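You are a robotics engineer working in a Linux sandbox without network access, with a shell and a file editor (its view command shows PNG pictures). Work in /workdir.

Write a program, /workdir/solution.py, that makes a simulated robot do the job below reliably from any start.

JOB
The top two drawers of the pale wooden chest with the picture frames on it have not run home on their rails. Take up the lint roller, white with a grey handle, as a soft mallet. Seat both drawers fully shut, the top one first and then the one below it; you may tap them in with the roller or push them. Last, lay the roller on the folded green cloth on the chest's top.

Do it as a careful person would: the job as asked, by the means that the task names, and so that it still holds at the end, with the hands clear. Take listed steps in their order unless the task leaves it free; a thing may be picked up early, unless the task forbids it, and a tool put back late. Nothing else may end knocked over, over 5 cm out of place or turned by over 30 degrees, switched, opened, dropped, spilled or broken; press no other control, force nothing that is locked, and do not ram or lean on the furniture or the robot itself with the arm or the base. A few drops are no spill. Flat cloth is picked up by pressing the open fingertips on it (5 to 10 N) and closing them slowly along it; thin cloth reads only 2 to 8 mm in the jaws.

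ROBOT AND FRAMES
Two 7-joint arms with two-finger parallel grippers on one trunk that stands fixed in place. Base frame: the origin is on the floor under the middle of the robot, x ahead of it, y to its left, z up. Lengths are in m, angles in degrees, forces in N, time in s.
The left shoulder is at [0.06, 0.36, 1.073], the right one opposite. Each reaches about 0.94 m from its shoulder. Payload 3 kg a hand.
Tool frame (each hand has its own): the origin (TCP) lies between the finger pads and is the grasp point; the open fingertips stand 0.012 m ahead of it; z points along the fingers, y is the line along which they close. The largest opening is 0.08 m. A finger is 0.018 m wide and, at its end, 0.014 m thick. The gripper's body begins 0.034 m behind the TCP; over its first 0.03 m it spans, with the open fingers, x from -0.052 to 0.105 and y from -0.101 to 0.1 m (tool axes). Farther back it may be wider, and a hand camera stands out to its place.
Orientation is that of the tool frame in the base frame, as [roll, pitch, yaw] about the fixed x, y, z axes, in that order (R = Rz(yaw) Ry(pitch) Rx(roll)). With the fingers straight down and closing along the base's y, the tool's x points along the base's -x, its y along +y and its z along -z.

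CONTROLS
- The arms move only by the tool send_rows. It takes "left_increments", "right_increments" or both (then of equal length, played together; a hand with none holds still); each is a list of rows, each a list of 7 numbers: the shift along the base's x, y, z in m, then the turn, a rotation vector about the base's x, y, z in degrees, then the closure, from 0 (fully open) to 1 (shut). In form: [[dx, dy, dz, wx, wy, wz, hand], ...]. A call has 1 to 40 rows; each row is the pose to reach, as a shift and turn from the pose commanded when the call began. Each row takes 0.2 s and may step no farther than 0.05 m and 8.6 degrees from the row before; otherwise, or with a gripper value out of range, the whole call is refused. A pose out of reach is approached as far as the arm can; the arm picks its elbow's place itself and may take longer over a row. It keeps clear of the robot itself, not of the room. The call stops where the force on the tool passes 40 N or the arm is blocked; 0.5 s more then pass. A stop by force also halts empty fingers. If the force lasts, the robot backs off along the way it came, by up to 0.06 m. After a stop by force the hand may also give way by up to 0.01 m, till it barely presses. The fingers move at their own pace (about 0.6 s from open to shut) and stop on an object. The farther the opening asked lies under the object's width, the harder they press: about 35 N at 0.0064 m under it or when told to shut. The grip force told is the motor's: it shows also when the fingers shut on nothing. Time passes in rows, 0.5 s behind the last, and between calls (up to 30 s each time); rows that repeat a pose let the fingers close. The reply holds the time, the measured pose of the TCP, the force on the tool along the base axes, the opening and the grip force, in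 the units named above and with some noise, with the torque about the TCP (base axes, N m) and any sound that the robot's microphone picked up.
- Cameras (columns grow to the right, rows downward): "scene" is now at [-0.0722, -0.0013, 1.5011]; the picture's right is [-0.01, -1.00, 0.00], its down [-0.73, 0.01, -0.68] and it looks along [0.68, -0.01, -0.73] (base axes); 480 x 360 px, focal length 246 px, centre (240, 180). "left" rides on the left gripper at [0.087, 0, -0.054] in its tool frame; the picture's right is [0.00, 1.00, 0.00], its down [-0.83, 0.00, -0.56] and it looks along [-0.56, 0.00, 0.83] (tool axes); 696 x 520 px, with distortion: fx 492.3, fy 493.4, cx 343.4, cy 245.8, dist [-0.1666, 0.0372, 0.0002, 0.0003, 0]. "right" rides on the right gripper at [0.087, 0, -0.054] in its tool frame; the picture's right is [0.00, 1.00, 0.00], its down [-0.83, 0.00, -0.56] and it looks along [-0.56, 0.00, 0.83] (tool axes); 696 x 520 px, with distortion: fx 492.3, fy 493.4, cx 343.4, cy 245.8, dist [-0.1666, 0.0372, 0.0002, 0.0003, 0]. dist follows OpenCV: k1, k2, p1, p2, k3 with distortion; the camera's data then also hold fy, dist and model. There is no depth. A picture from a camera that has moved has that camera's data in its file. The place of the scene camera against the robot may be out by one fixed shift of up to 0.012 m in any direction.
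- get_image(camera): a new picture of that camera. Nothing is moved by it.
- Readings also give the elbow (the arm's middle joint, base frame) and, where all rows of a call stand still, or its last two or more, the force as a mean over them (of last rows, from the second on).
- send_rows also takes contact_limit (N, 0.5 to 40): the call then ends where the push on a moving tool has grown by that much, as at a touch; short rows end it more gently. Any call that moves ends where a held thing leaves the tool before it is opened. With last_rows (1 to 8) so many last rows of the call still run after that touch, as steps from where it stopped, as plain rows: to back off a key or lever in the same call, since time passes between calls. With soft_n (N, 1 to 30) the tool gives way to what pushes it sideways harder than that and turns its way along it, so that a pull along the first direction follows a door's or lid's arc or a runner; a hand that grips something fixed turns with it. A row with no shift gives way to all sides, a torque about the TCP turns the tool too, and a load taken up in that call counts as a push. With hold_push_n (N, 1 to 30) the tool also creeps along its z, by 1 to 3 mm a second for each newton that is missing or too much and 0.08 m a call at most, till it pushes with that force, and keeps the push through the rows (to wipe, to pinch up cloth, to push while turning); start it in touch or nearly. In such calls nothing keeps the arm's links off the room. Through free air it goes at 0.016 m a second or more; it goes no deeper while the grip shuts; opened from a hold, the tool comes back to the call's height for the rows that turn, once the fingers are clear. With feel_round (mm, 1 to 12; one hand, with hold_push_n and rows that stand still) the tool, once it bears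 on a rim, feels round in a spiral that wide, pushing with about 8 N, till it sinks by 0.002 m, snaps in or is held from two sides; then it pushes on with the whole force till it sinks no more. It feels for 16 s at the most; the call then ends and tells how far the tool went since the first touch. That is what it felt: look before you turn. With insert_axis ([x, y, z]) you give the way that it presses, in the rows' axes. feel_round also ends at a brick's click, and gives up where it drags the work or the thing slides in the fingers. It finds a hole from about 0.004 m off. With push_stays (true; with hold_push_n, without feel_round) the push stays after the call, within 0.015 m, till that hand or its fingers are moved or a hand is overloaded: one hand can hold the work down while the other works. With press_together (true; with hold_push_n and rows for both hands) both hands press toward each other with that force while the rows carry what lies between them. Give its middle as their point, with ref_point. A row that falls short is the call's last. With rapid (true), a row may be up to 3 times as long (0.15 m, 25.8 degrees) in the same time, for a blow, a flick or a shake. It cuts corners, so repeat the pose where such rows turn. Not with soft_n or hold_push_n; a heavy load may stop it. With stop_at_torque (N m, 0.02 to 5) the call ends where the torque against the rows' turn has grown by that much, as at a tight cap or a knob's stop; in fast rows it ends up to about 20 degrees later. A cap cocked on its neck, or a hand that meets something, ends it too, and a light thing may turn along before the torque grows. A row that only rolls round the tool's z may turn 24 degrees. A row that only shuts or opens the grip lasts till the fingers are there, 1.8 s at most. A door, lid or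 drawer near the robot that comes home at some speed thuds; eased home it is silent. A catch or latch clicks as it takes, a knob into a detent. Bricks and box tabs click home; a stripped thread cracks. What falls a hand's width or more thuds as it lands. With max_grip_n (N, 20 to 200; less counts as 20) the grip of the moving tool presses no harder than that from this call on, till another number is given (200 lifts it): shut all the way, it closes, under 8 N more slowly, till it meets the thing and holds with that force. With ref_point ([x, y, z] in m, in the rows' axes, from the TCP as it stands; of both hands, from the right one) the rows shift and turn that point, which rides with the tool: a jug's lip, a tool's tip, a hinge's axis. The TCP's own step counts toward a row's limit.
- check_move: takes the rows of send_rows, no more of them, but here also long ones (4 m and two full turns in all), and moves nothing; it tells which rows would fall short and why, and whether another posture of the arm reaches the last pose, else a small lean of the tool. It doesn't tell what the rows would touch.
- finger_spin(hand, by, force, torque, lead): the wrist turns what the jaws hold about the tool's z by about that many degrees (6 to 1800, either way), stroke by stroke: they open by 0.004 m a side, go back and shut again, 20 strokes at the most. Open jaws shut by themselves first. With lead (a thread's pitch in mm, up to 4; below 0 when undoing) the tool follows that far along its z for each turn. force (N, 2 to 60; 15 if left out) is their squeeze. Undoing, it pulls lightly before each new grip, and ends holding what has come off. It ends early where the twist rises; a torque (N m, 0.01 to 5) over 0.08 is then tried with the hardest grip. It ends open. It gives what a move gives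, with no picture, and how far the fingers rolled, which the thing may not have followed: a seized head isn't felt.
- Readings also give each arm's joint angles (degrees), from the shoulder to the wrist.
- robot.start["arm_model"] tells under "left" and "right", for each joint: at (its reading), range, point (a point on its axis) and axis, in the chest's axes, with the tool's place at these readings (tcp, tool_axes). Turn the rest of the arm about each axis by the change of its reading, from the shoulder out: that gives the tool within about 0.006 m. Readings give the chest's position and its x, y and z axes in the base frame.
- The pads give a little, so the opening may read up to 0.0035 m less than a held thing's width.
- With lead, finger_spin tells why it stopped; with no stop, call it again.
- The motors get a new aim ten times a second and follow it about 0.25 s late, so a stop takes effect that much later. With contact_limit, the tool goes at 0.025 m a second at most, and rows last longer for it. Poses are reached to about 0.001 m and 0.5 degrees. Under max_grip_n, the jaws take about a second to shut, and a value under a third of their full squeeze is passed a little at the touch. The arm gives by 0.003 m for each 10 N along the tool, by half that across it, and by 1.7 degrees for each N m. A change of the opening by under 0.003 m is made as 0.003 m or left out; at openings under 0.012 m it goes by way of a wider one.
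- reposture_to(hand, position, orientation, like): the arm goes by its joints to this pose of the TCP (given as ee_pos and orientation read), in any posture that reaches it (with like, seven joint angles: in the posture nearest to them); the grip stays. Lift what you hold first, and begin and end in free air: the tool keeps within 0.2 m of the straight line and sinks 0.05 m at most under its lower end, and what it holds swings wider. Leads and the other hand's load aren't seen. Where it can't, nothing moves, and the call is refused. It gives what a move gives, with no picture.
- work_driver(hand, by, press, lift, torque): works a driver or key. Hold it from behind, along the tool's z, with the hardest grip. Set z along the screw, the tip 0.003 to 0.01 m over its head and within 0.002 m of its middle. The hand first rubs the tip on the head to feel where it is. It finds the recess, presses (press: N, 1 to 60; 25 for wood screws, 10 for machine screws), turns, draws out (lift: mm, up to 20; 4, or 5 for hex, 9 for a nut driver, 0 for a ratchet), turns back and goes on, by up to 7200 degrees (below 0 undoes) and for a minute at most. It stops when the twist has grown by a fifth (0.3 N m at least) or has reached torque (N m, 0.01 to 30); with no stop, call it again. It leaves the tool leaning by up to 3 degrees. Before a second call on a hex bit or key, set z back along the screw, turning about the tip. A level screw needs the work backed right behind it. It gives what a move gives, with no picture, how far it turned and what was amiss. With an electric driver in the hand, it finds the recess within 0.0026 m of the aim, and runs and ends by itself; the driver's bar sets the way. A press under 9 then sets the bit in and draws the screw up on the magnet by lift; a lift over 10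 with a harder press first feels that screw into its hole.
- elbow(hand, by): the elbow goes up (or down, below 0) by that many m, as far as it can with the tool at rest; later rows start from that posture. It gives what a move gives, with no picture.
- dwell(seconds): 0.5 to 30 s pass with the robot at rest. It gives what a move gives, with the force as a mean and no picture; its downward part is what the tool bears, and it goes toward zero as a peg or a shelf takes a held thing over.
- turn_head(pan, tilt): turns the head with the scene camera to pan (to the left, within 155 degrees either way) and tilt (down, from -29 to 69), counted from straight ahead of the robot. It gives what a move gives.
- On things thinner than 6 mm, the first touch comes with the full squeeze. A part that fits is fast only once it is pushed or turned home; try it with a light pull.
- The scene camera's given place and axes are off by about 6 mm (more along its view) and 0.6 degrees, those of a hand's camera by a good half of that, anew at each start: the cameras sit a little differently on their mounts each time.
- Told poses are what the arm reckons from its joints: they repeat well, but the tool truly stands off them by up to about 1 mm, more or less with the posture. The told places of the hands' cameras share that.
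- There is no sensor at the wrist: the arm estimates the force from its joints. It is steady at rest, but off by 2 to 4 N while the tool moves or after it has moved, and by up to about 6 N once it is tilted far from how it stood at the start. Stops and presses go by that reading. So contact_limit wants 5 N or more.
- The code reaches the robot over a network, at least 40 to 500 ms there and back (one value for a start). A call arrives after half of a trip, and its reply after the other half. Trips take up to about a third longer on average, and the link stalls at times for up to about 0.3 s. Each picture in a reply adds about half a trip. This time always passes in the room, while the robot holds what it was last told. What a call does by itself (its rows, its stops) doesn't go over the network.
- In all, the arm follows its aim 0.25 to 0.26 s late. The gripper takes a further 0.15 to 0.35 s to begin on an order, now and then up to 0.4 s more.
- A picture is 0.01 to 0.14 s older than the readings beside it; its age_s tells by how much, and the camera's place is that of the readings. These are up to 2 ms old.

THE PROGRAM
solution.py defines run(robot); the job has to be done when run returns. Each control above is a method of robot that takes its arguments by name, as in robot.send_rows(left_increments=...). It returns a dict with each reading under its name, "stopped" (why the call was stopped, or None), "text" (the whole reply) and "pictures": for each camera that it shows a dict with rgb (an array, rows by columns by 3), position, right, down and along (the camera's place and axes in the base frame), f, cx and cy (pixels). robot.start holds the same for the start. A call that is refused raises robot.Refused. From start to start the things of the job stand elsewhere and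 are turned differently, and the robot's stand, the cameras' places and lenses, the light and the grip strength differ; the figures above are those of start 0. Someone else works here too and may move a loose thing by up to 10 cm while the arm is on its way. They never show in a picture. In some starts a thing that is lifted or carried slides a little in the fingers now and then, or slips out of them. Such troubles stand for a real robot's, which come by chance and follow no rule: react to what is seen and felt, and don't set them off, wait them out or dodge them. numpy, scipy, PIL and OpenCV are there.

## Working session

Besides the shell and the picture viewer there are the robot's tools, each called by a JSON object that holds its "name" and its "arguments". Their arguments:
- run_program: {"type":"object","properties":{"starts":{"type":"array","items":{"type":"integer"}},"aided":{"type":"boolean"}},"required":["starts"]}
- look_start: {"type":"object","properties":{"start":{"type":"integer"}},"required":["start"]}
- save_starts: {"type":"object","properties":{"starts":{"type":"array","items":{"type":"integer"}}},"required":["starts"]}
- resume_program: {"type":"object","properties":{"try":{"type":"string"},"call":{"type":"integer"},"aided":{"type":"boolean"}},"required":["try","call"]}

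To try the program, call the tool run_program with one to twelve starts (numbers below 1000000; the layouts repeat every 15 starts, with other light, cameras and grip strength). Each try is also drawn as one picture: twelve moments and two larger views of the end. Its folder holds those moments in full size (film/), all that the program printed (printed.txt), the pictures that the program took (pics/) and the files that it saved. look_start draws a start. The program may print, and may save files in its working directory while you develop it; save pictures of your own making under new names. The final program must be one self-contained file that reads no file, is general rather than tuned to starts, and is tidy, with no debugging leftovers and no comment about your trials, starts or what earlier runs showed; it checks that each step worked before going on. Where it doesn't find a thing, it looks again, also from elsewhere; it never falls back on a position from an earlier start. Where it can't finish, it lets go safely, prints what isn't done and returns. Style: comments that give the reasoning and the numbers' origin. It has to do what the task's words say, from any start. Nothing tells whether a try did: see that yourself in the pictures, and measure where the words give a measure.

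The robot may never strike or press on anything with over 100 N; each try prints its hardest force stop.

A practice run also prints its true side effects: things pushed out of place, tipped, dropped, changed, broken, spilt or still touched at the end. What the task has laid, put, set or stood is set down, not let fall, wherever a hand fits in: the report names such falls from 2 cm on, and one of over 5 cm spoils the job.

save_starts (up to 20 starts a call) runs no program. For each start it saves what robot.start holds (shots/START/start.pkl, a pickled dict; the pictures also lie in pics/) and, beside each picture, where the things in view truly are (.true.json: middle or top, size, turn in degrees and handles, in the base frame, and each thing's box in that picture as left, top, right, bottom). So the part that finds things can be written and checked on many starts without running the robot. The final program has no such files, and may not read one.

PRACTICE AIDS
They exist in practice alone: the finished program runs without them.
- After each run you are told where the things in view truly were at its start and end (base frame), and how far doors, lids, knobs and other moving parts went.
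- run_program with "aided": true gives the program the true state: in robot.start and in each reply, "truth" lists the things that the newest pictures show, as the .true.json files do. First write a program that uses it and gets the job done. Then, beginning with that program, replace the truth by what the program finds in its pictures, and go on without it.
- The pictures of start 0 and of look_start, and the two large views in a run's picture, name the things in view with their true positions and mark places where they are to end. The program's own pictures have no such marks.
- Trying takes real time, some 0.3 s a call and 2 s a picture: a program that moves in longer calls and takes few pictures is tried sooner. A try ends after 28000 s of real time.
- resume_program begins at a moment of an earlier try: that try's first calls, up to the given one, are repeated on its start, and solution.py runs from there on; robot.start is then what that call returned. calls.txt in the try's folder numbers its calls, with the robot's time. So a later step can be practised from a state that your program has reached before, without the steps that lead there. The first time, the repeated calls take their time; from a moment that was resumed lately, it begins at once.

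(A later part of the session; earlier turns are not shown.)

View /workdir/tmp/m_scene.png

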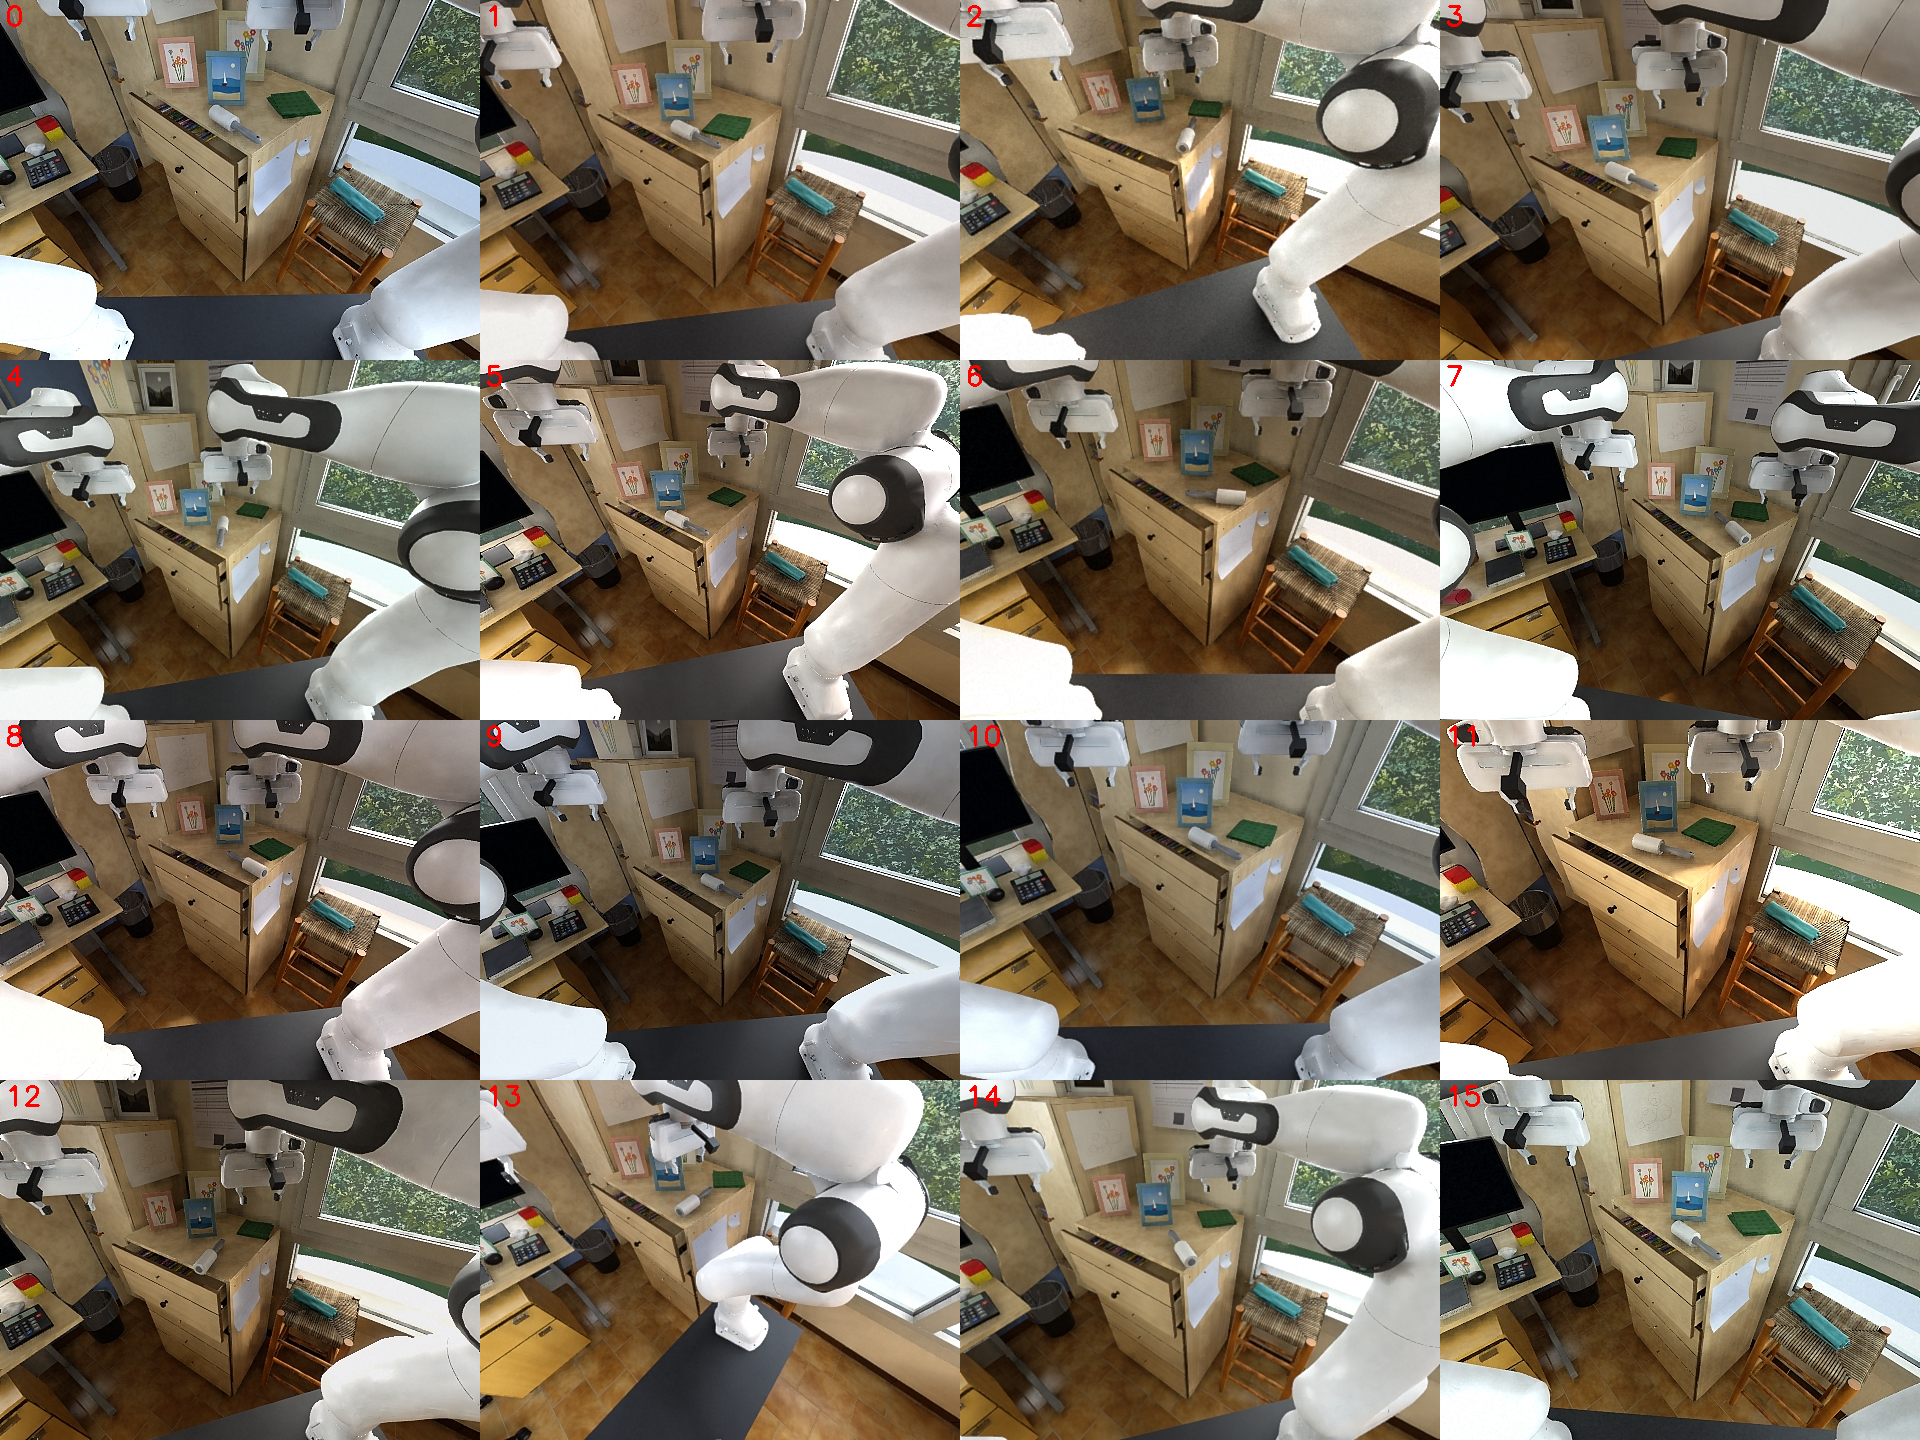

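```bash
cd /workdir; cat > tmp/tr.py <<'E'
import pickle,json,numpy as np
for s in range(20):
    d=pickle.load(open(f'shots/{s}/start.pkl','rb'))
    T={}
    for c in('scene','left','right'):
        for t in json.load(open(f'shots/{s}/pics/000_{c}.true.json'))['things']: T[t['name']]=t
    print('---',s,'L',d['left_ee_pos'],d['left_orientation'],'R',d['right_ee_pos'],d['right_orientation'],d['head pan, tilt'],d['pictures']['scene']['f'],d['pictures']['scene']['position'],d['chest position'])
    for n,t in T.items():
        print('  ',n,{k:v for k,v in t.items() if k not in('name','box','moves','shut_open')})
E
python3 tmp/tr.py
```

```text
--- 0 L [0.4994, 0.2596, 1.3358] [-180.0, 0.1, -179.9] R [0.5281, -0.1319, 1.3056] [180.0, 0.0, 180.0] [-0.8, 47.0] 245.7 [-7.2200e-02 -1.3000e-03  1.5011e+00] [-0.0001, 0.0001, 1.073]
   lint roller {'centre': [0.585, -0.008, 1.046], 'size': [0.217, 0.051, 0.051], 'yaw': 42.0, 'tilt': 0, 'foot_top_z': [1.02, 1.071], 'handles': [[0.543, -0.045, 1.046]]}
   top chest drawer {'centre': [0.762, 0.089, 0.944], 'handles': [[0.633, 0.219, 0.959]], 'axis': [-0.71, 0.71, 0.0], 'now': 0.05}
   fourth chest drawer {'centre': [0.758, 0.094, 0.784], 'handles': [[0.626, 0.226, 0.805]], 'axis': [-0.71, 0.71, 0.0], 'now': 0.05}
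   folded cleaning cloth {'centre': [0.749, -0.222, 1.03], 'size': [0.161, 0.168, 0.02], 'yaw': -168.0, 'tilt': 0, 'foot_top_z': [1.019, 1.041]}
   photo frame {'centre': [0.793, 0.023, 1.109], 'size': [0.135, 0.089, 0.178], 'yaw': -93.0, 'tilt': 0, 'foot_top_z': [1.02, 1.198]}
--- 1 L [0.5519, 0.3963, 1.2939] [-180.0, 0.0, 180.0] R [0.4646, -0.1384, 1.3573] [-180.0, 0.0, -180.0] [-6.4, 43.3] 236.5 [-0.0689 -0.0107  1.5072] [-0.0, -0.0001, 1.073]
   lint roller {'centre': [0.658, -0.008, 1.046], 'size': [0.217, 0.051, 0.051], 'yaw': 45.0, 'tilt': 0, 'foot_top_z': [1.02, 1.071], 'handles': [[0.618, -0.048, 1.046]]}
   top chest drawer {'centre': [0.833, 0.089, 0.944], 'handles': [[0.704, 0.218, 0.959]], 'axis': [-0.71, 0.71, 0.0], 'now': 0.05}
   fourth chest drawer {'centre': [0.829, 0.093, 0.784], 'handles': [[0.697, 0.226, 0.805]], 'axis': [-0.71, 0.71, 0.0], 'now': 0.05}
   folded cleaning cloth {'centre': [0.745, -0.138, 1.03], 'size': [0.161, 0.168, 0.02], 'yaw': -30.0, 'tilt': 0, 'foot_top_z': [1.019, 1.041]}
--- 2 L [0.4519, 0.1766, 1.3527] [-180.0, 0.0, -179.9] R [0.531, -0.1623, 1.2838] [-180.0, 0.0, -179.9] [-16.1, 45.9] 203.3 [-0.0747 -0.0259  1.503 ] [-0.0002, 0.0, 1.073]
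   lint roller {'centre': [0.622, -0.196, 1.046], 'size': [0.217, 0.051, 0.051], 'yaw': 153.0, 'tilt': 0, 'foot_top_z': [1.02, 1.071], 'handles': [[0.672, -0.221, 1.046]]}
   top chest drawer {'centre': [0.762, 0.019, 0.944], 'handles': [[0.633, 0.148, 0.959]], 'axis': [-0.71, 0.71, 0.0], 'now': 0.05}
   fourth chest drawer {'centre': [0.758, 0.023, 0.784], 'handles': [[0.626, 0.155, 0.805]], 'axis': [-0.71, 0.71, 0.0], 'now': 0.05}
   folded cleaning cloth {'centre': [0.837, -0.337, 1.03], 'size': [0.161, 0.168, 0.02], 'yaw': 64.0, 'tilt': 0, 'foot_top_z': [1.019, 1.041]}
   photo frame {'centre': [0.838, -0.057, 1.109], 'size': [0.135, 0.089, 0.178], 'yaw': -93.0, 'tilt': 0, 'foot_top_z': [1.02, 1.198]}
   colouring pencil {'centre': [0.709, 0.04, 0.931], 'size': [0.008, 0.152, 0.007], 'yaw': -135.0, 'tilt': 0, 'foot_top_z': [0.927, 0.934]}
--- 3 L [0.5132, 0.2918, 1.3172] [180.0, 0.0, 180.0] R [0.4645, -0.1414, 1.3344] [-180.0, 0.1, -180.0] [-11.9, 37.9] 222.9 [-0.0657 -0.0208  1.5164] [0.0001, -0.0, 1.0729]
   lint roller {'centre': [0.576, 0.004, 1.046], 'size': [0.217, 0.051, 0.051], 'yaw': 45.0, 'tilt': 0, 'foot_top_z': [1.02, 1.071], 'handles': [[0.536, -0.036, 1.046]]}
   top chest drawer {'centre': [0.762, 0.089, 0.944], 'handles': [[0.633, 0.218, 0.959]], 'axis': [-0.71, 0.71, 0.0], 'now': 0.05}
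   fourth chest drawer {'centre': [0.758, 0.093, 0.784], 'handles': [[0.626, 0.226, 0.805]], 'axis': [-0.71, 0.71, 0.0], 'now': 0.05}
   folded cleaning cloth {'centre': [0.785, -0.205, 1.03], 'size': [0.161, 0.168, 0.02], 'yaw': -24.0, 'tilt': 0, 'foot_top_z': [1.019, 1.041]}
   photo frame {'centre': [0.912, 0.263, 1.109], 'size': [0.135, 0.089, 0.178], 'yaw': -83.0, 'tilt': 0, 'foot_top_z': [1.02, 1.198]}
--- 4 L [0.5337, 0.3311, 1.2602] [180.0, 0.1, 179.9] R [0.4755, -0.0951, 1.3009] [180.0, -0.1, 180.0] [-8.7, 36.7] 181.6 [-0.0637 -0.0153  1.5185] [0.0002, -0.0001, 1.0732]
   lint roller {'centre': [0.623, -0.04, 1.046], 'size': [0.217, 0.051, 0.051], 'yaw': -9.0, 'tilt': 0, 'foot_top_z': [1.02, 1.071], 'handles': [[0.567, -0.031, 1.046]]}
   top chest drawer {'centre': [0.762, 0.089, 0.944], 'handles': [[0.633, 0.218, 0.959]], 'axis': [-0.71, 0.71, 0.0], 'now': 0.05}
   fourth chest drawer {'centre': [0.758, 0.093, 0.784], 'handles': [[0.626, 0.226, 0.805]], 'axis': [-0.71, 0.71, 0.0], 'now': 0.05}
   folded cleaning cloth {'centre': [0.849, -0.235, 1.03], 'size': [0.161, 0.168, 0.02], 'yaw': -121.0, 'tilt': 0, 'foot_top_z': [1.019, 1.041]}
   photo frame {'centre': [0.914, 0.261, 1.109], 'size': [0.135, 0.089, 0.178], 'yaw': -83.0, 'tilt': 0, 'foot_top_z': [1.02, 1.198]}
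   colouring pencil {'centre': [0.801, 0.182, 0.931], 'size': [0.008, 0.17, 0.007], 'yaw': -134.0, 'tilt': 0, 'foot_top_z': [0.927, 0.934]}
--- 5 L [0.5444, 0.3122, 1.3358] [180.0, 0.0, -179.9] R [0.6076, -0.1941, 1.2721] [-180.0, 0.0, -179.9] [-9.6, 42.0] 181.1 [-0.0685 -0.0162  1.5094] [-0.0, 0.0, 1.073]
   lint roller {'centre': [0.571, 0.009, 1.046], 'size': [0.217, 0.051, 0.051], 'yaw': 45.0, 'tilt': 0, 'foot_top_z': [1.02, 1.071], 'handles': [[0.531, -0.031, 1.046]]}
   top chest drawer {'centre': [0.762, 0.089, 0.944], 'handles': [[0.633, 0.219, 0.959]], 'axis': [-0.71, 0.71, 0.0], 'now': 0.05}
   fourth chest drawer {'centre': [0.758, 0.094, 0.784], 'handles': [[0.626, 0.226, 0.805]], 'axis': [-0.71, 0.71, 0.0], 'now': 0.05}
   folded cleaning cloth {'centre': [0.81, -0.21, 1.03], 'size': [0.161, 0.168, 0.02], 'yaw': -138.0, 'tilt': 0, 'foot_top_z': [1.019, 1.041]}
   photo frame {'centre': [0.98, 0.015, 1.141], 'size': [0.19, 0.098, 0.241], 'yaw': -97.0, 'tilt': 0, 'foot_top_z': [1.02, 1.261]}
   window handle {'centre': [0.71, -0.469, 1.5], 'handles': [[0.702, -0.461, 1.46]], 'axis': [-0.71, 0.71, 0.0], 'pivot': [0.729, -0.488, 1.53], 'now': 0.0}
   pinned note {'centre': [0.696, -0.288, 0.867], 'corners': [[0.74, -0.323, 0.891], [0.664, -0.249, 0.875], [0.643, -0.271, 0.86], [0.74, -0.323, 0.891]], 'top_z': 0.912, 'own_corners': [[0.643, -0.271, 0.86], [0.718, -0.325, 0.823], [0.74, -0.323, 0.891], [0.67, -0.254, 0.912]], 'lies_open': 0.39}
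   colouring pencil {'centre': [0.675, 0.08, 0.931], 'size': [0.008, 0.15, 0.007], 'yaw': -136.0, 'tilt': 0, 'foot_top_z': [0.927, 0.934]}
--- 6 L [0.5689, 0.3193, 1.2713] [180.0, 0.0, -180.0] R [0.5534, -0.1917, 1.3145] [180.0, 0.0, -180.0] [0.4, 43.3] 233.7 [-6.8300e-02  6.0000e-04  1.5072e+00] [-0.0001, 0.0001, 1.0731]
   lint roller {'centre': [0.667, -0.052, 1.046], 'size': [0.217, 0.051, 0.051], 'yaw': -100.0, 'tilt': 0, 'foot_top_z': [1.02, 1.071], 'handles': [[0.676, 0.004, 1.046]]}
   top chest drawer {'centre': [0.833, 0.089, 0.944], 'handles': [[0.704, 0.218, 0.959]], 'axis': [-0.71, 0.71, 0.0], 'now': 0.05}
   fourth chest drawer {'centre': [0.829, 0.093, 0.784], 'handles': [[0.697, 0.226, 0.805]], 'axis': [-0.71, 0.71, 0.0], 'now': 0.05}
   folded cleaning cloth {'centre': [0.87, -0.233, 1.03], 'size': [0.161, 0.168, 0.02], 'yaw': -147.0, 'tilt': 0, 'foot_top_z': [1.019, 1.041]}
   colouring pencil {'centre': [0.746, 0.08, 0.931], 'size': [0.008, 0.15, 0.007], 'yaw': -136.0, 'tilt': 0, 'foot_top_z': [0.927, 0.934]}
   photo frame {'centre': [0.907, 0.015, 1.109], 'size': [0.135, 0.089, 0.178], 'yaw': -93.0, 'tilt': 0, 'foot_top_z': [1.02, 1.198]}
--- 7 L [0.5139, 0.3265, 1.2919] [-180.0, 0.0, -180.0] R [0.529, -0.1838, 1.2508] [-180.0, 0.0, 179.9] [9.2, 36.0] 215.4 [-0.0634  0.0163  1.5198] [-0.0001, 0.0002, 1.073]
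   lint roller {'centre': [0.705, -0.073, 1.046], 'size': [0.217, 0.051, 0.051], 'yaw': -149.0, 'tilt': 0, 'foot_top_z': [1.02, 1.071], 'handles': [[0.753, -0.044, 1.046]]}
   top chest drawer {'centre': [0.833, 0.089, 0.944], 'handles': [[0.704, 0.218, 0.959]], 'axis': [-0.71, 0.71, 0.0], 'now': 0.05}
   fourth chest drawer {'centre': [0.829, 0.093, 0.784], 'handles': [[0.697, 0.226, 0.805]], 'axis': [-0.71, 0.71, 0.0], 'now': 0.05}
   folded cleaning cloth {'centre': [0.882, -0.178, 1.03], 'size': [0.161, 0.168, 0.02], 'yaw': -8.0, 'tilt': 0, 'foot_top_z': [1.019, 1.041]}
   photo frame {'centre': [0.844, 0.077, 1.109], 'size': [0.135, 0.089, 0.178], 'yaw': -93.0, 'tilt': 0, 'foot_top_z': [1.02, 1.198]}
--- 8 L [0.5941, 0.2303, 1.2851] [-180.0, 0.0, -180.0] R [0.535, -0.146, 1.288] [180.0, 0.1, 180.0] [-6.8, 42.4] 205.9 [-0.0682 -0.0116  1.5087] [-0.0, -0.0001, 1.0731]
   lint roller {'centre': [0.66, -0.112, 1.046], 'size': [0.217, 0.051, 0.051], 'yaw': -143.0, 'tilt': 0, 'foot_top_z': [1.02, 1.071], 'handles': [[0.705, -0.078, 1.046]]}
   top chest drawer {'centre': [0.833, 0.019, 0.944], 'handles': [[0.704, 0.148, 0.959]], 'axis': [-0.71, 0.71, 0.0], 'now': 0.05}
   fourth chest drawer {'centre': [0.829, 0.023, 0.784], 'handles': [[0.696, 0.155, 0.805]], 'axis': [-0.71, 0.71, 0.0], 'now': 0.05}
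   folded cleaning cloth {'centre': [0.8, -0.255, 1.03], 'size': [0.161, 0.168, 0.02], 'yaw': 123.0, 'tilt': 0, 'foot_top_z': [1.019, 1.041]}
   photo frame {'centre': [0.919, -0.068, 1.109], 'size': [0.135, 0.089, 0.178], 'yaw': -93.0, 'tilt': 0, 'foot_top_z': [1.02, 1.198]}
   colouring pencil {'centre': [0.799, 0.051, 0.931], 'size': [0.008, 0.165, 0.007], 'yaw': -134.0, 'tilt': 0, 'foot_top_z': [0.927, 0.934]}
--- 9 L [0.5613, 0.39, 1.3564] [-180.0, 0.0, 180.0] R [0.4627, -0.146, 1.3227] [180.0, 0.0, 180.0] [-4.3, 39.6] 180.2 [-0.0652 -0.0073  1.5136] [-0.0, 0.0002, 1.0731]
   lint roller {'centre': [0.583, -0.053, 1.046], 'size': [0.217, 0.051, 0.051], 'yaw': 45.0, 'tilt': 0, 'foot_top_z': [1.02, 1.071], 'handles': [[0.543, -0.093, 1.046]]}
   top chest drawer {'centre': [0.762, 0.089, 0.944], 'handles': [[0.633, 0.218, 0.959]], 'axis': [-0.71, 0.71, 0.0], 'now': 0.05}
   fourth chest drawer {'centre': [0.758, 0.093, 0.784], 'handles': [[0.626, 0.226, 0.805]], 'axis': [-0.71, 0.71, 0.0], 'now': 0.05}
   folded cleaning cloth {'centre': [0.735, -0.205, 1.03], 'size': [0.161, 0.168, 0.02], 'yaw': -138.0, 'tilt': 0, 'foot_top_z': [1.019, 1.041]}
   photo frame {'centre': [0.786, 0.016, 1.109], 'size': [0.135, 0.089, 0.178], 'yaw': -93.0, 'tilt': 0, 'foot_top_z': [1.02, 1.198]}
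--- 10 L [0.5307, 0.245, 1.2985] [180.0, 0.0, 180.0] R [0.5504, -0.2027, 1.3186] [180.0, 0.0, -180.0] [-1.3, 45.2] 242.0 [-0.0702 -0.0022  1.5041] [-0.0002, 0.0001, 1.0729]
   lint roller {'centre': [0.652, -0.072, 1.046], 'size': [0.217, 0.051, 0.051], 'yaw': 45.0, 'tilt': 0, 'foot_top_z': [1.02, 1.071], 'handles': [[0.612, -0.112, 1.046]]}
   top chest drawer {'centre': [0.833, 0.018, 0.944], 'handles': [[0.704, 0.148, 0.959]], 'axis': [-0.71, 0.71, 0.0], 'now': 0.05}
   fourth chest drawer {'centre': [0.829, 0.023, 0.784], 'handles': [[0.697, 0.155, 0.805]], 'axis': [-0.71, 0.71, 0.0], 'now': 0.05}
   folded cleaning cloth {'centre': [0.765, -0.231, 1.03], 'size': [0.161, 0.168, 0.02], 'yaw': -29.0, 'tilt': 0, 'foot_top_z': [1.019, 1.041]}
   photo frame {'centre': [0.854, -0.003, 1.109], 'size': [0.135, 0.089, 0.178], 'yaw': -93.0, 'tilt': 0, 'foot_top_z': [1.02, 1.198]}
--- 11 L [0.4492, 0.1844, 1.299] [-179.9, 0.1, 180.0] R [0.5101, -0.2128, 1.2926] [-179.9, 0.0, 180.0] [-8.7, 44.5] 247.5 [-0.0706 -0.0143  1.5051] [-0.0002, -0.0, 1.0731]
   lint roller {'centre': [0.657, -0.063, 1.046], 'size': [0.217, 0.051, 0.051], 'yaw': 56.0, 'tilt': 0, 'foot_top_z': [1.02, 1.071], 'handles': [[0.625, -0.11, 1.046]]}
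   top chest drawer {'centre': [0.762, 0.018, 0.944], 'handles': [[0.633, 0.148, 0.959]], 'axis': [-0.71, 0.71, 0.0], 'now': 0.05}
   fourth chest drawer {'centre': [0.758, 0.023, 0.784], 'handles': [[0.626, 0.155, 0.805]], 'axis': [-0.71, 0.71, 0.0], 'now': 0.05}
   folded cleaning cloth {'centre': [0.78, -0.257, 1.03], 'size': [0.161, 0.168, 0.02], 'yaw': -45.0, 'tilt': 0, 'foot_top_z': [1.019, 1.041]}
   photo frame {'centre': [0.848, -0.067, 1.109], 'size': [0.135, 0.089, 0.178], 'yaw': -93.0, 'tilt': 0, 'foot_top_z': [1.02, 1.198]}
--- 12 L [0.5005, 0.2583, 1.3259] [-180.0, 0.0, 180.0] R [0.4365, -0.2121, 1.333] [180.0, 0.0, -179.9] [-13.3, 36.4] 203.5 [-0.065  -0.0234  1.5191] [0.0001, 0.0001, 1.073]
   lint roller {'centre': [0.629, -0.088, 1.046], 'size': [0.217, 0.051, 0.051], 'yaw': 146.0, 'tilt': 0, 'foot_top_z': [1.02, 1.071], 'handles': [[0.676, -0.119, 1.046]]}
   top chest drawer {'centre': [0.762, 0.019, 0.944], 'handles': [[0.633, 0.148, 0.959]], 'axis': [-0.71, 0.71, 0.0], 'now': 0.05}
   fourth chest drawer {'centre': [0.758, 0.023, 0.784], 'handles': [[0.626, 0.155, 0.805]], 'axis': [-0.71, 0.71, 0.0], 'now': 0.05}
   folded cleaning cloth {'centre': [0.819, -0.336, 1.03], 'size': [0.161, 0.168, 0.02], 'yaw': 57.0, 'tilt': 0, 'foot_top_z': [1.019, 1.041]}
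--- 13 L [0.4083, -0.043, 1.3293] [180.0, 0.0, 180.0] R [0.3203, -0.4536, 1.2588] [180.0, 0.0, -180.0] [-50.7, 49.7] 190.5 [-0.1077 -0.0688  1.497 ] [0.0002, 0.0, 1.0729]
   lint roller {'centre': [0.42, -0.564, 1.046], 'size': [0.217, 0.051, 0.051], 'yaw': 95.0, 'tilt': 0, 'foot_top_z': [1.02, 1.071], 'handles': [[0.425, -0.62, 1.046]]}
   top chest drawer {'centre': [0.652, -0.526, 0.944], 'handles': [[0.652, -0.343, 0.959]], 'axis': [0.0, 1.0, 0.0], 'now': 0.05}
   fourth chest drawer {'centre': [0.652, -0.52, 0.784], 'handles': [[0.652, -0.333, 0.805]], 'axis': [0.0, 1.0, 0.0], 'now': 0.05}
   folded cleaning cloth {'centre': [0.448, -0.822, 1.03], 'size': [0.161, 0.168, 0.02], 'yaw': 43.0, 'tilt': 0, 'foot_top_z': [1.019, 1.041]}
   photo frame {'centre': [0.62, -0.594, 1.109], 'size': [0.135, 0.089, 0.178], 'yaw': -138.0, 'tilt': 0, 'foot_top_z': [1.02, 1.198]}
   colouring pencil {'centre': [0.606, -0.467, 0.931], 'size': [0.008, 0.127, 0.007], 'yaw': -180.0, 'tilt': 0, 'foot_top_z': [0.927, 0.934]}
--- 14 L [0.5474, 0.3003, 1.3192] [180.0, 0.0, -180.0] R [0.6245, -0.2419, 1.2583] [-180.0, 0.0, -179.9] [-12.3, 37.7] 226.8 [-0.0657 -0.0215  1.5168] [-0.0, -0.0001, 1.073]
   lint roller {'centre': [0.63, -0.099, 1.046], 'size': [0.217, 0.051, 0.051], 'yaw': -167.0, 'tilt': 0, 'foot_top_z': [1.02, 1.071], 'handles': [[0.685, -0.087, 1.046]]}
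   top chest drawer {'centre': [0.798, 0.054, 0.944], 'handles': [[0.668, 0.183, 0.959]], 'axis': [-0.71, 0.71, 0.0], 'now': 0.05}
   fourth chest drawer {'centre': [0.793, 0.058, 0.784], 'handles': [[0.661, 0.19, 0.805]], 'axis': [-0.71, 0.71, 0.0], 'now': 0.05}
   folded cleaning cloth {'centre': [0.849, -0.297, 1.03], 'size': [0.161, 0.168, 0.02], 'yaw': -90.0, 'tilt': 0, 'foot_top_z': [1.019, 1.041]}
   photo frame {'centre': [0.881, -0.029, 1.109], 'size': [0.135, 0.089, 0.178], 'yaw': -93.0, 'tilt': 0, 'foot_top_z': [1.02, 1.198]}
   window handle {'centre': [0.746, -0.505, 1.5], 'handles': [[0.737, -0.496, 1.46]], 'axis': [-0.71, 0.71, 0.0], 'pivot': [0.764, -0.523, 1.53], 'now': 0.0}
   pinned note {'centre': [0.606, -0.193, 0.815], 'corners': [[0.694, -0.277, 0.767], [0.52, -0.104, 0.931], [0.507, -0.128, 0.698], [0.685, -0.289, 0.701]], 'top_z': 0.939, 'own_corners': [[0.507, -0.128, 0.698], [0.685, -0.289, 0.701], [0.69, -0.273, 0.939], [0.52, -0.104, 0.931]], 'lies_open': 0.1}
   colouring pencil {'centre': [0.711, 0.044, 0.931], 'size': [0.008, 0.15, 0.007], 'yaw': -136.0, 'tilt': 0, 'foot_top_z': [0.927, 0.934]}
--- 15 L [0.4897, 0.3426, 1.3294] [180.0, 0.0, 180.0] R [0.5517, -0.1734, 1.3144] [-180.0, 0.0, -179.9] [3.8, 40.3] 243.2 [-0.0657  0.0064  1.5123] [0.0001, 0.0, 1.0729]
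   lint roller {'centre': [0.585, -0.008, 1.046], 'size': [0.217, 0.051, 0.051], 'yaw': 42.0, 'tilt': 0, 'foot_top_z': [1.02, 1.071], 'handles': [[0.543, -0.045, 1.046]]}
   top chest drawer {'centre': [0.762, 0.089, 0.944], 'handles': [[0.633, 0.219, 0.959]], 'axis': [-0.71, 0.71, 0.0], 'now': 0.05}
   fourth chest drawer {'centre': [0.758, 0.094, 0.784], 'handles': [[0.626, 0.226, 0.805]], 'axis': [-0.71, 0.71, 0.0], 'now': 0.05}
   folded cleaning cloth {'centre': [0.749, -0.222, 1.03], 'size': [0.161, 0.168, 0.02], 'yaw': -168.0, 'tilt': 0, 'foot_top_z': [1.019, 1.041]}
   photo frame {'centre': [0.793, 0.023, 1.109], 'size': [0.135, 0.089, 0.178], 'yaw': -93.0, 'tilt': 0, 'foot_top_z': [1.02, 1.198]}
--- 16 L [0.5812, 0.3622, 1.2474] [180.0, 0.0, 180.0] R [0.4592, -0.1567, 1.3487] [-180.0, 0.0, -180.0] [-9.7, 35.8] 236.2 [-0.0634 -0.0173  1.5202] [-0.0001, 0.0001, 1.073]
   lint roller {'centre': [0.658, -0.008, 1.046], 'size': [0.217, 0.051, 0.051], 'yaw': 45.0, 'tilt': 0, 'foot_top_z': [1.02, 1.071], 'handles': [[0.618, -0.048, 1.046]]}
   top chest drawer {'centre': [0.833, 0.089, 0.944], 'handles': [[0.704, 0.218, 0.959]], 'axis': [-0.71, 0.71, 0.0], 'now': 0.05}
   fourth chest drawer {'centre': [0.829, 0.093, 0.784], 'handles': [[0.697, 0.226, 0.805]], 'axis': [-0.71, 0.71, 0.0], 'now': 0.05}
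   folded cleaning cloth {'centre': [0.745, -0.138, 1.03], 'size': [0.161, 0.168, 0.02], 'yaw': -30.0, 'tilt': 0, 'foot_top_z': [1.019, 1.041]}
   photo frame {'centre': [0.995, 0.251, 1.109], 'size': [0.135, 0.089, 0.178], 'yaw': -83.0, 'tilt': 0, 'foot_top_z': [1.02, 1.198]}
   colouring pencil {'centre': [0.78, 0.111, 0.931], 'size': [0.008, 0.152, 0.007], 'yaw': -135.0, 'tilt': 0, 'foot_top_z': [0.927, 0.934]}
--- 17 L [0.5468, 0.2456, 1.2579] [-180.0, 0.0, 180.0] R [0.428, -0.2281, 1.3492] [180.0, 0.0, -180.0] [-18.7, 47.1] 193.9 [-0.0771 -0.0295  1.5011] [0.0, -0.0003, 1.0732]
   lint roller {'centre': [0.622, -0.196, 1.046], 'size': [0.217, 0.051, 0.051], 'yaw': 153.0, 'tilt': 0, 'foot_top_z': [1.02, 1.071], 'handles': [[0.672, -0.221, 1.046]]}
   top chest drawer {'centre': [0.762, 0.018, 0.944], 'handles': [[0.633, 0.148, 0.959]], 'axis': [-0.71, 0.71, 0.0], 'now': 0.05}
   fourth chest drawer {'centre': [0.758, 0.023, 0.784], 'handles': [[0.626, 0.155, 0.805]], 'axis': [-0.71, 0.71, 0.0], 'now': 0.05}
   folded cleaning cloth {'centre': [0.837, -0.337, 1.03], 'size': [0.161, 0.168, 0.02], 'yaw': 64.0, 'tilt': 0, 'foot_top_z': [1.019, 1.041]}
   colouring pencil {'centre': [0.828, 0.172, 0.931], 'size': [0.008, 0.137, 0.007], 'yaw': -136.0, 'tilt': 0, 'foot_top_z': [0.927, 0.934]}
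   photo frame {'centre': [0.838, -0.058, 1.109], 'size': [0.135, 0.089, 0.178], 'yaw': -93.0, 'tilt': 0, 'foot_top_z': [1.02, 1.198]}
--- 18 L [0.4642, 0.2362, 1.3014] [-179.9, 0.1, -180.0] R [0.4771, -0.0854, 1.2852] [180.0, 0.0, -179.9] [3.7, 41.9] 213.9 [-0.0672  0.0063  1.5096] [0.0001, 0.0001, 1.073]
   lint roller {'centre': [0.576, 0.004, 1.046], 'size': [0.217, 0.051, 0.051], 'yaw': 45.0, 'tilt': 0, 'foot_top_z': [1.02, 1.071], 'handles': [[0.536, -0.036, 1.046]]}
   top chest drawer {'centre': [0.762, 0.089, 0.944], 'handles': [[0.633, 0.218, 0.959]], 'axis': [-0.71, 0.71, 0.0], 'now': 0.05}
   fourth chest drawer {'centre': [0.758, 0.093, 0.784], 'handles': [[0.626, 0.226, 0.805]], 'axis': [-0.71, 0.71, 0.0], 'now': 0.05}
   folded cleaning cloth {'centre': [0.785, -0.205, 1.03], 'size': [0.161, 0.168, 0.02], 'yaw': -24.0, 'tilt': 0, 'foot_top_z': [1.019, 1.041]}
   photo frame {'centre': [0.778, 0.073, 1.109], 'size': [0.135, 0.089, 0.178], 'yaw': -93.0, 'tilt': 0, 'foot_top_z': [1.02, 1.198]}
   colouring pencil {'centre': [0.675, 0.08, 0.931], 'size': [0.008, 0.15, 0.007], 'yaw': -136.0, 'tilt': 0, 'foot_top_z': [0.927, 0.934]}
--- 19 L [0.5586, 0.374, 1.3368] [180.0, 0.0, -180.0] R [0.4616, -0.1491, 1.3575] [-180.0, 0.1, 180.0] [-15.0, 37.5] 213.8 [-0.0666 -0.026   1.5172] [-0.0, -0.0001, 1.0729]
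   lint roller {'centre': [0.623, -0.04, 1.046], 'size': [0.217, 0.051, 0.051], 'yaw': -9.0, 'tilt': 0, 'foot_top_z': [1.02, 1.071], 'handles': [[0.567, -0.031, 1.046]]}
   top chest drawer {'centre': [0.762, 0.089, 0.944], 'handles': [[0.633, 0.218, 0.959]], 'axis': [-0.71, 0.71, 0.0], 'now': 0.05}
   fourth chest drawer {'centre': [0.758, 0.093, 0.784], 'handles': [[0.626, 0.226, 0.805]], 'axis': [-0.71, 0.71, 0.0], 'now': 0.05}
   folded cleaning cloth {'centre': [0.849, -0.235, 1.03], 'size': [0.161, 0.168, 0.02], 'yaw': -121.0, 'tilt': 0, 'foot_top_z': [1.019, 1.041]}
   photo frame {'centre': [0.779, 0.072, 1.109], 'size': [0.135, 0.089, 0.178], 'yaw': -93.0, 'tilt': 0, 'foot_top_z': [1.02, 1.198]}
   window handle {'centre': [0.71, -0.47, 1.5], 'handles': [[0.701, -0.461, 1.46]], 'axis': [-0.71, 0.71, 0.0], 'pivot': [0.728, -0.488, 1.53], 'now': 0.0}
```

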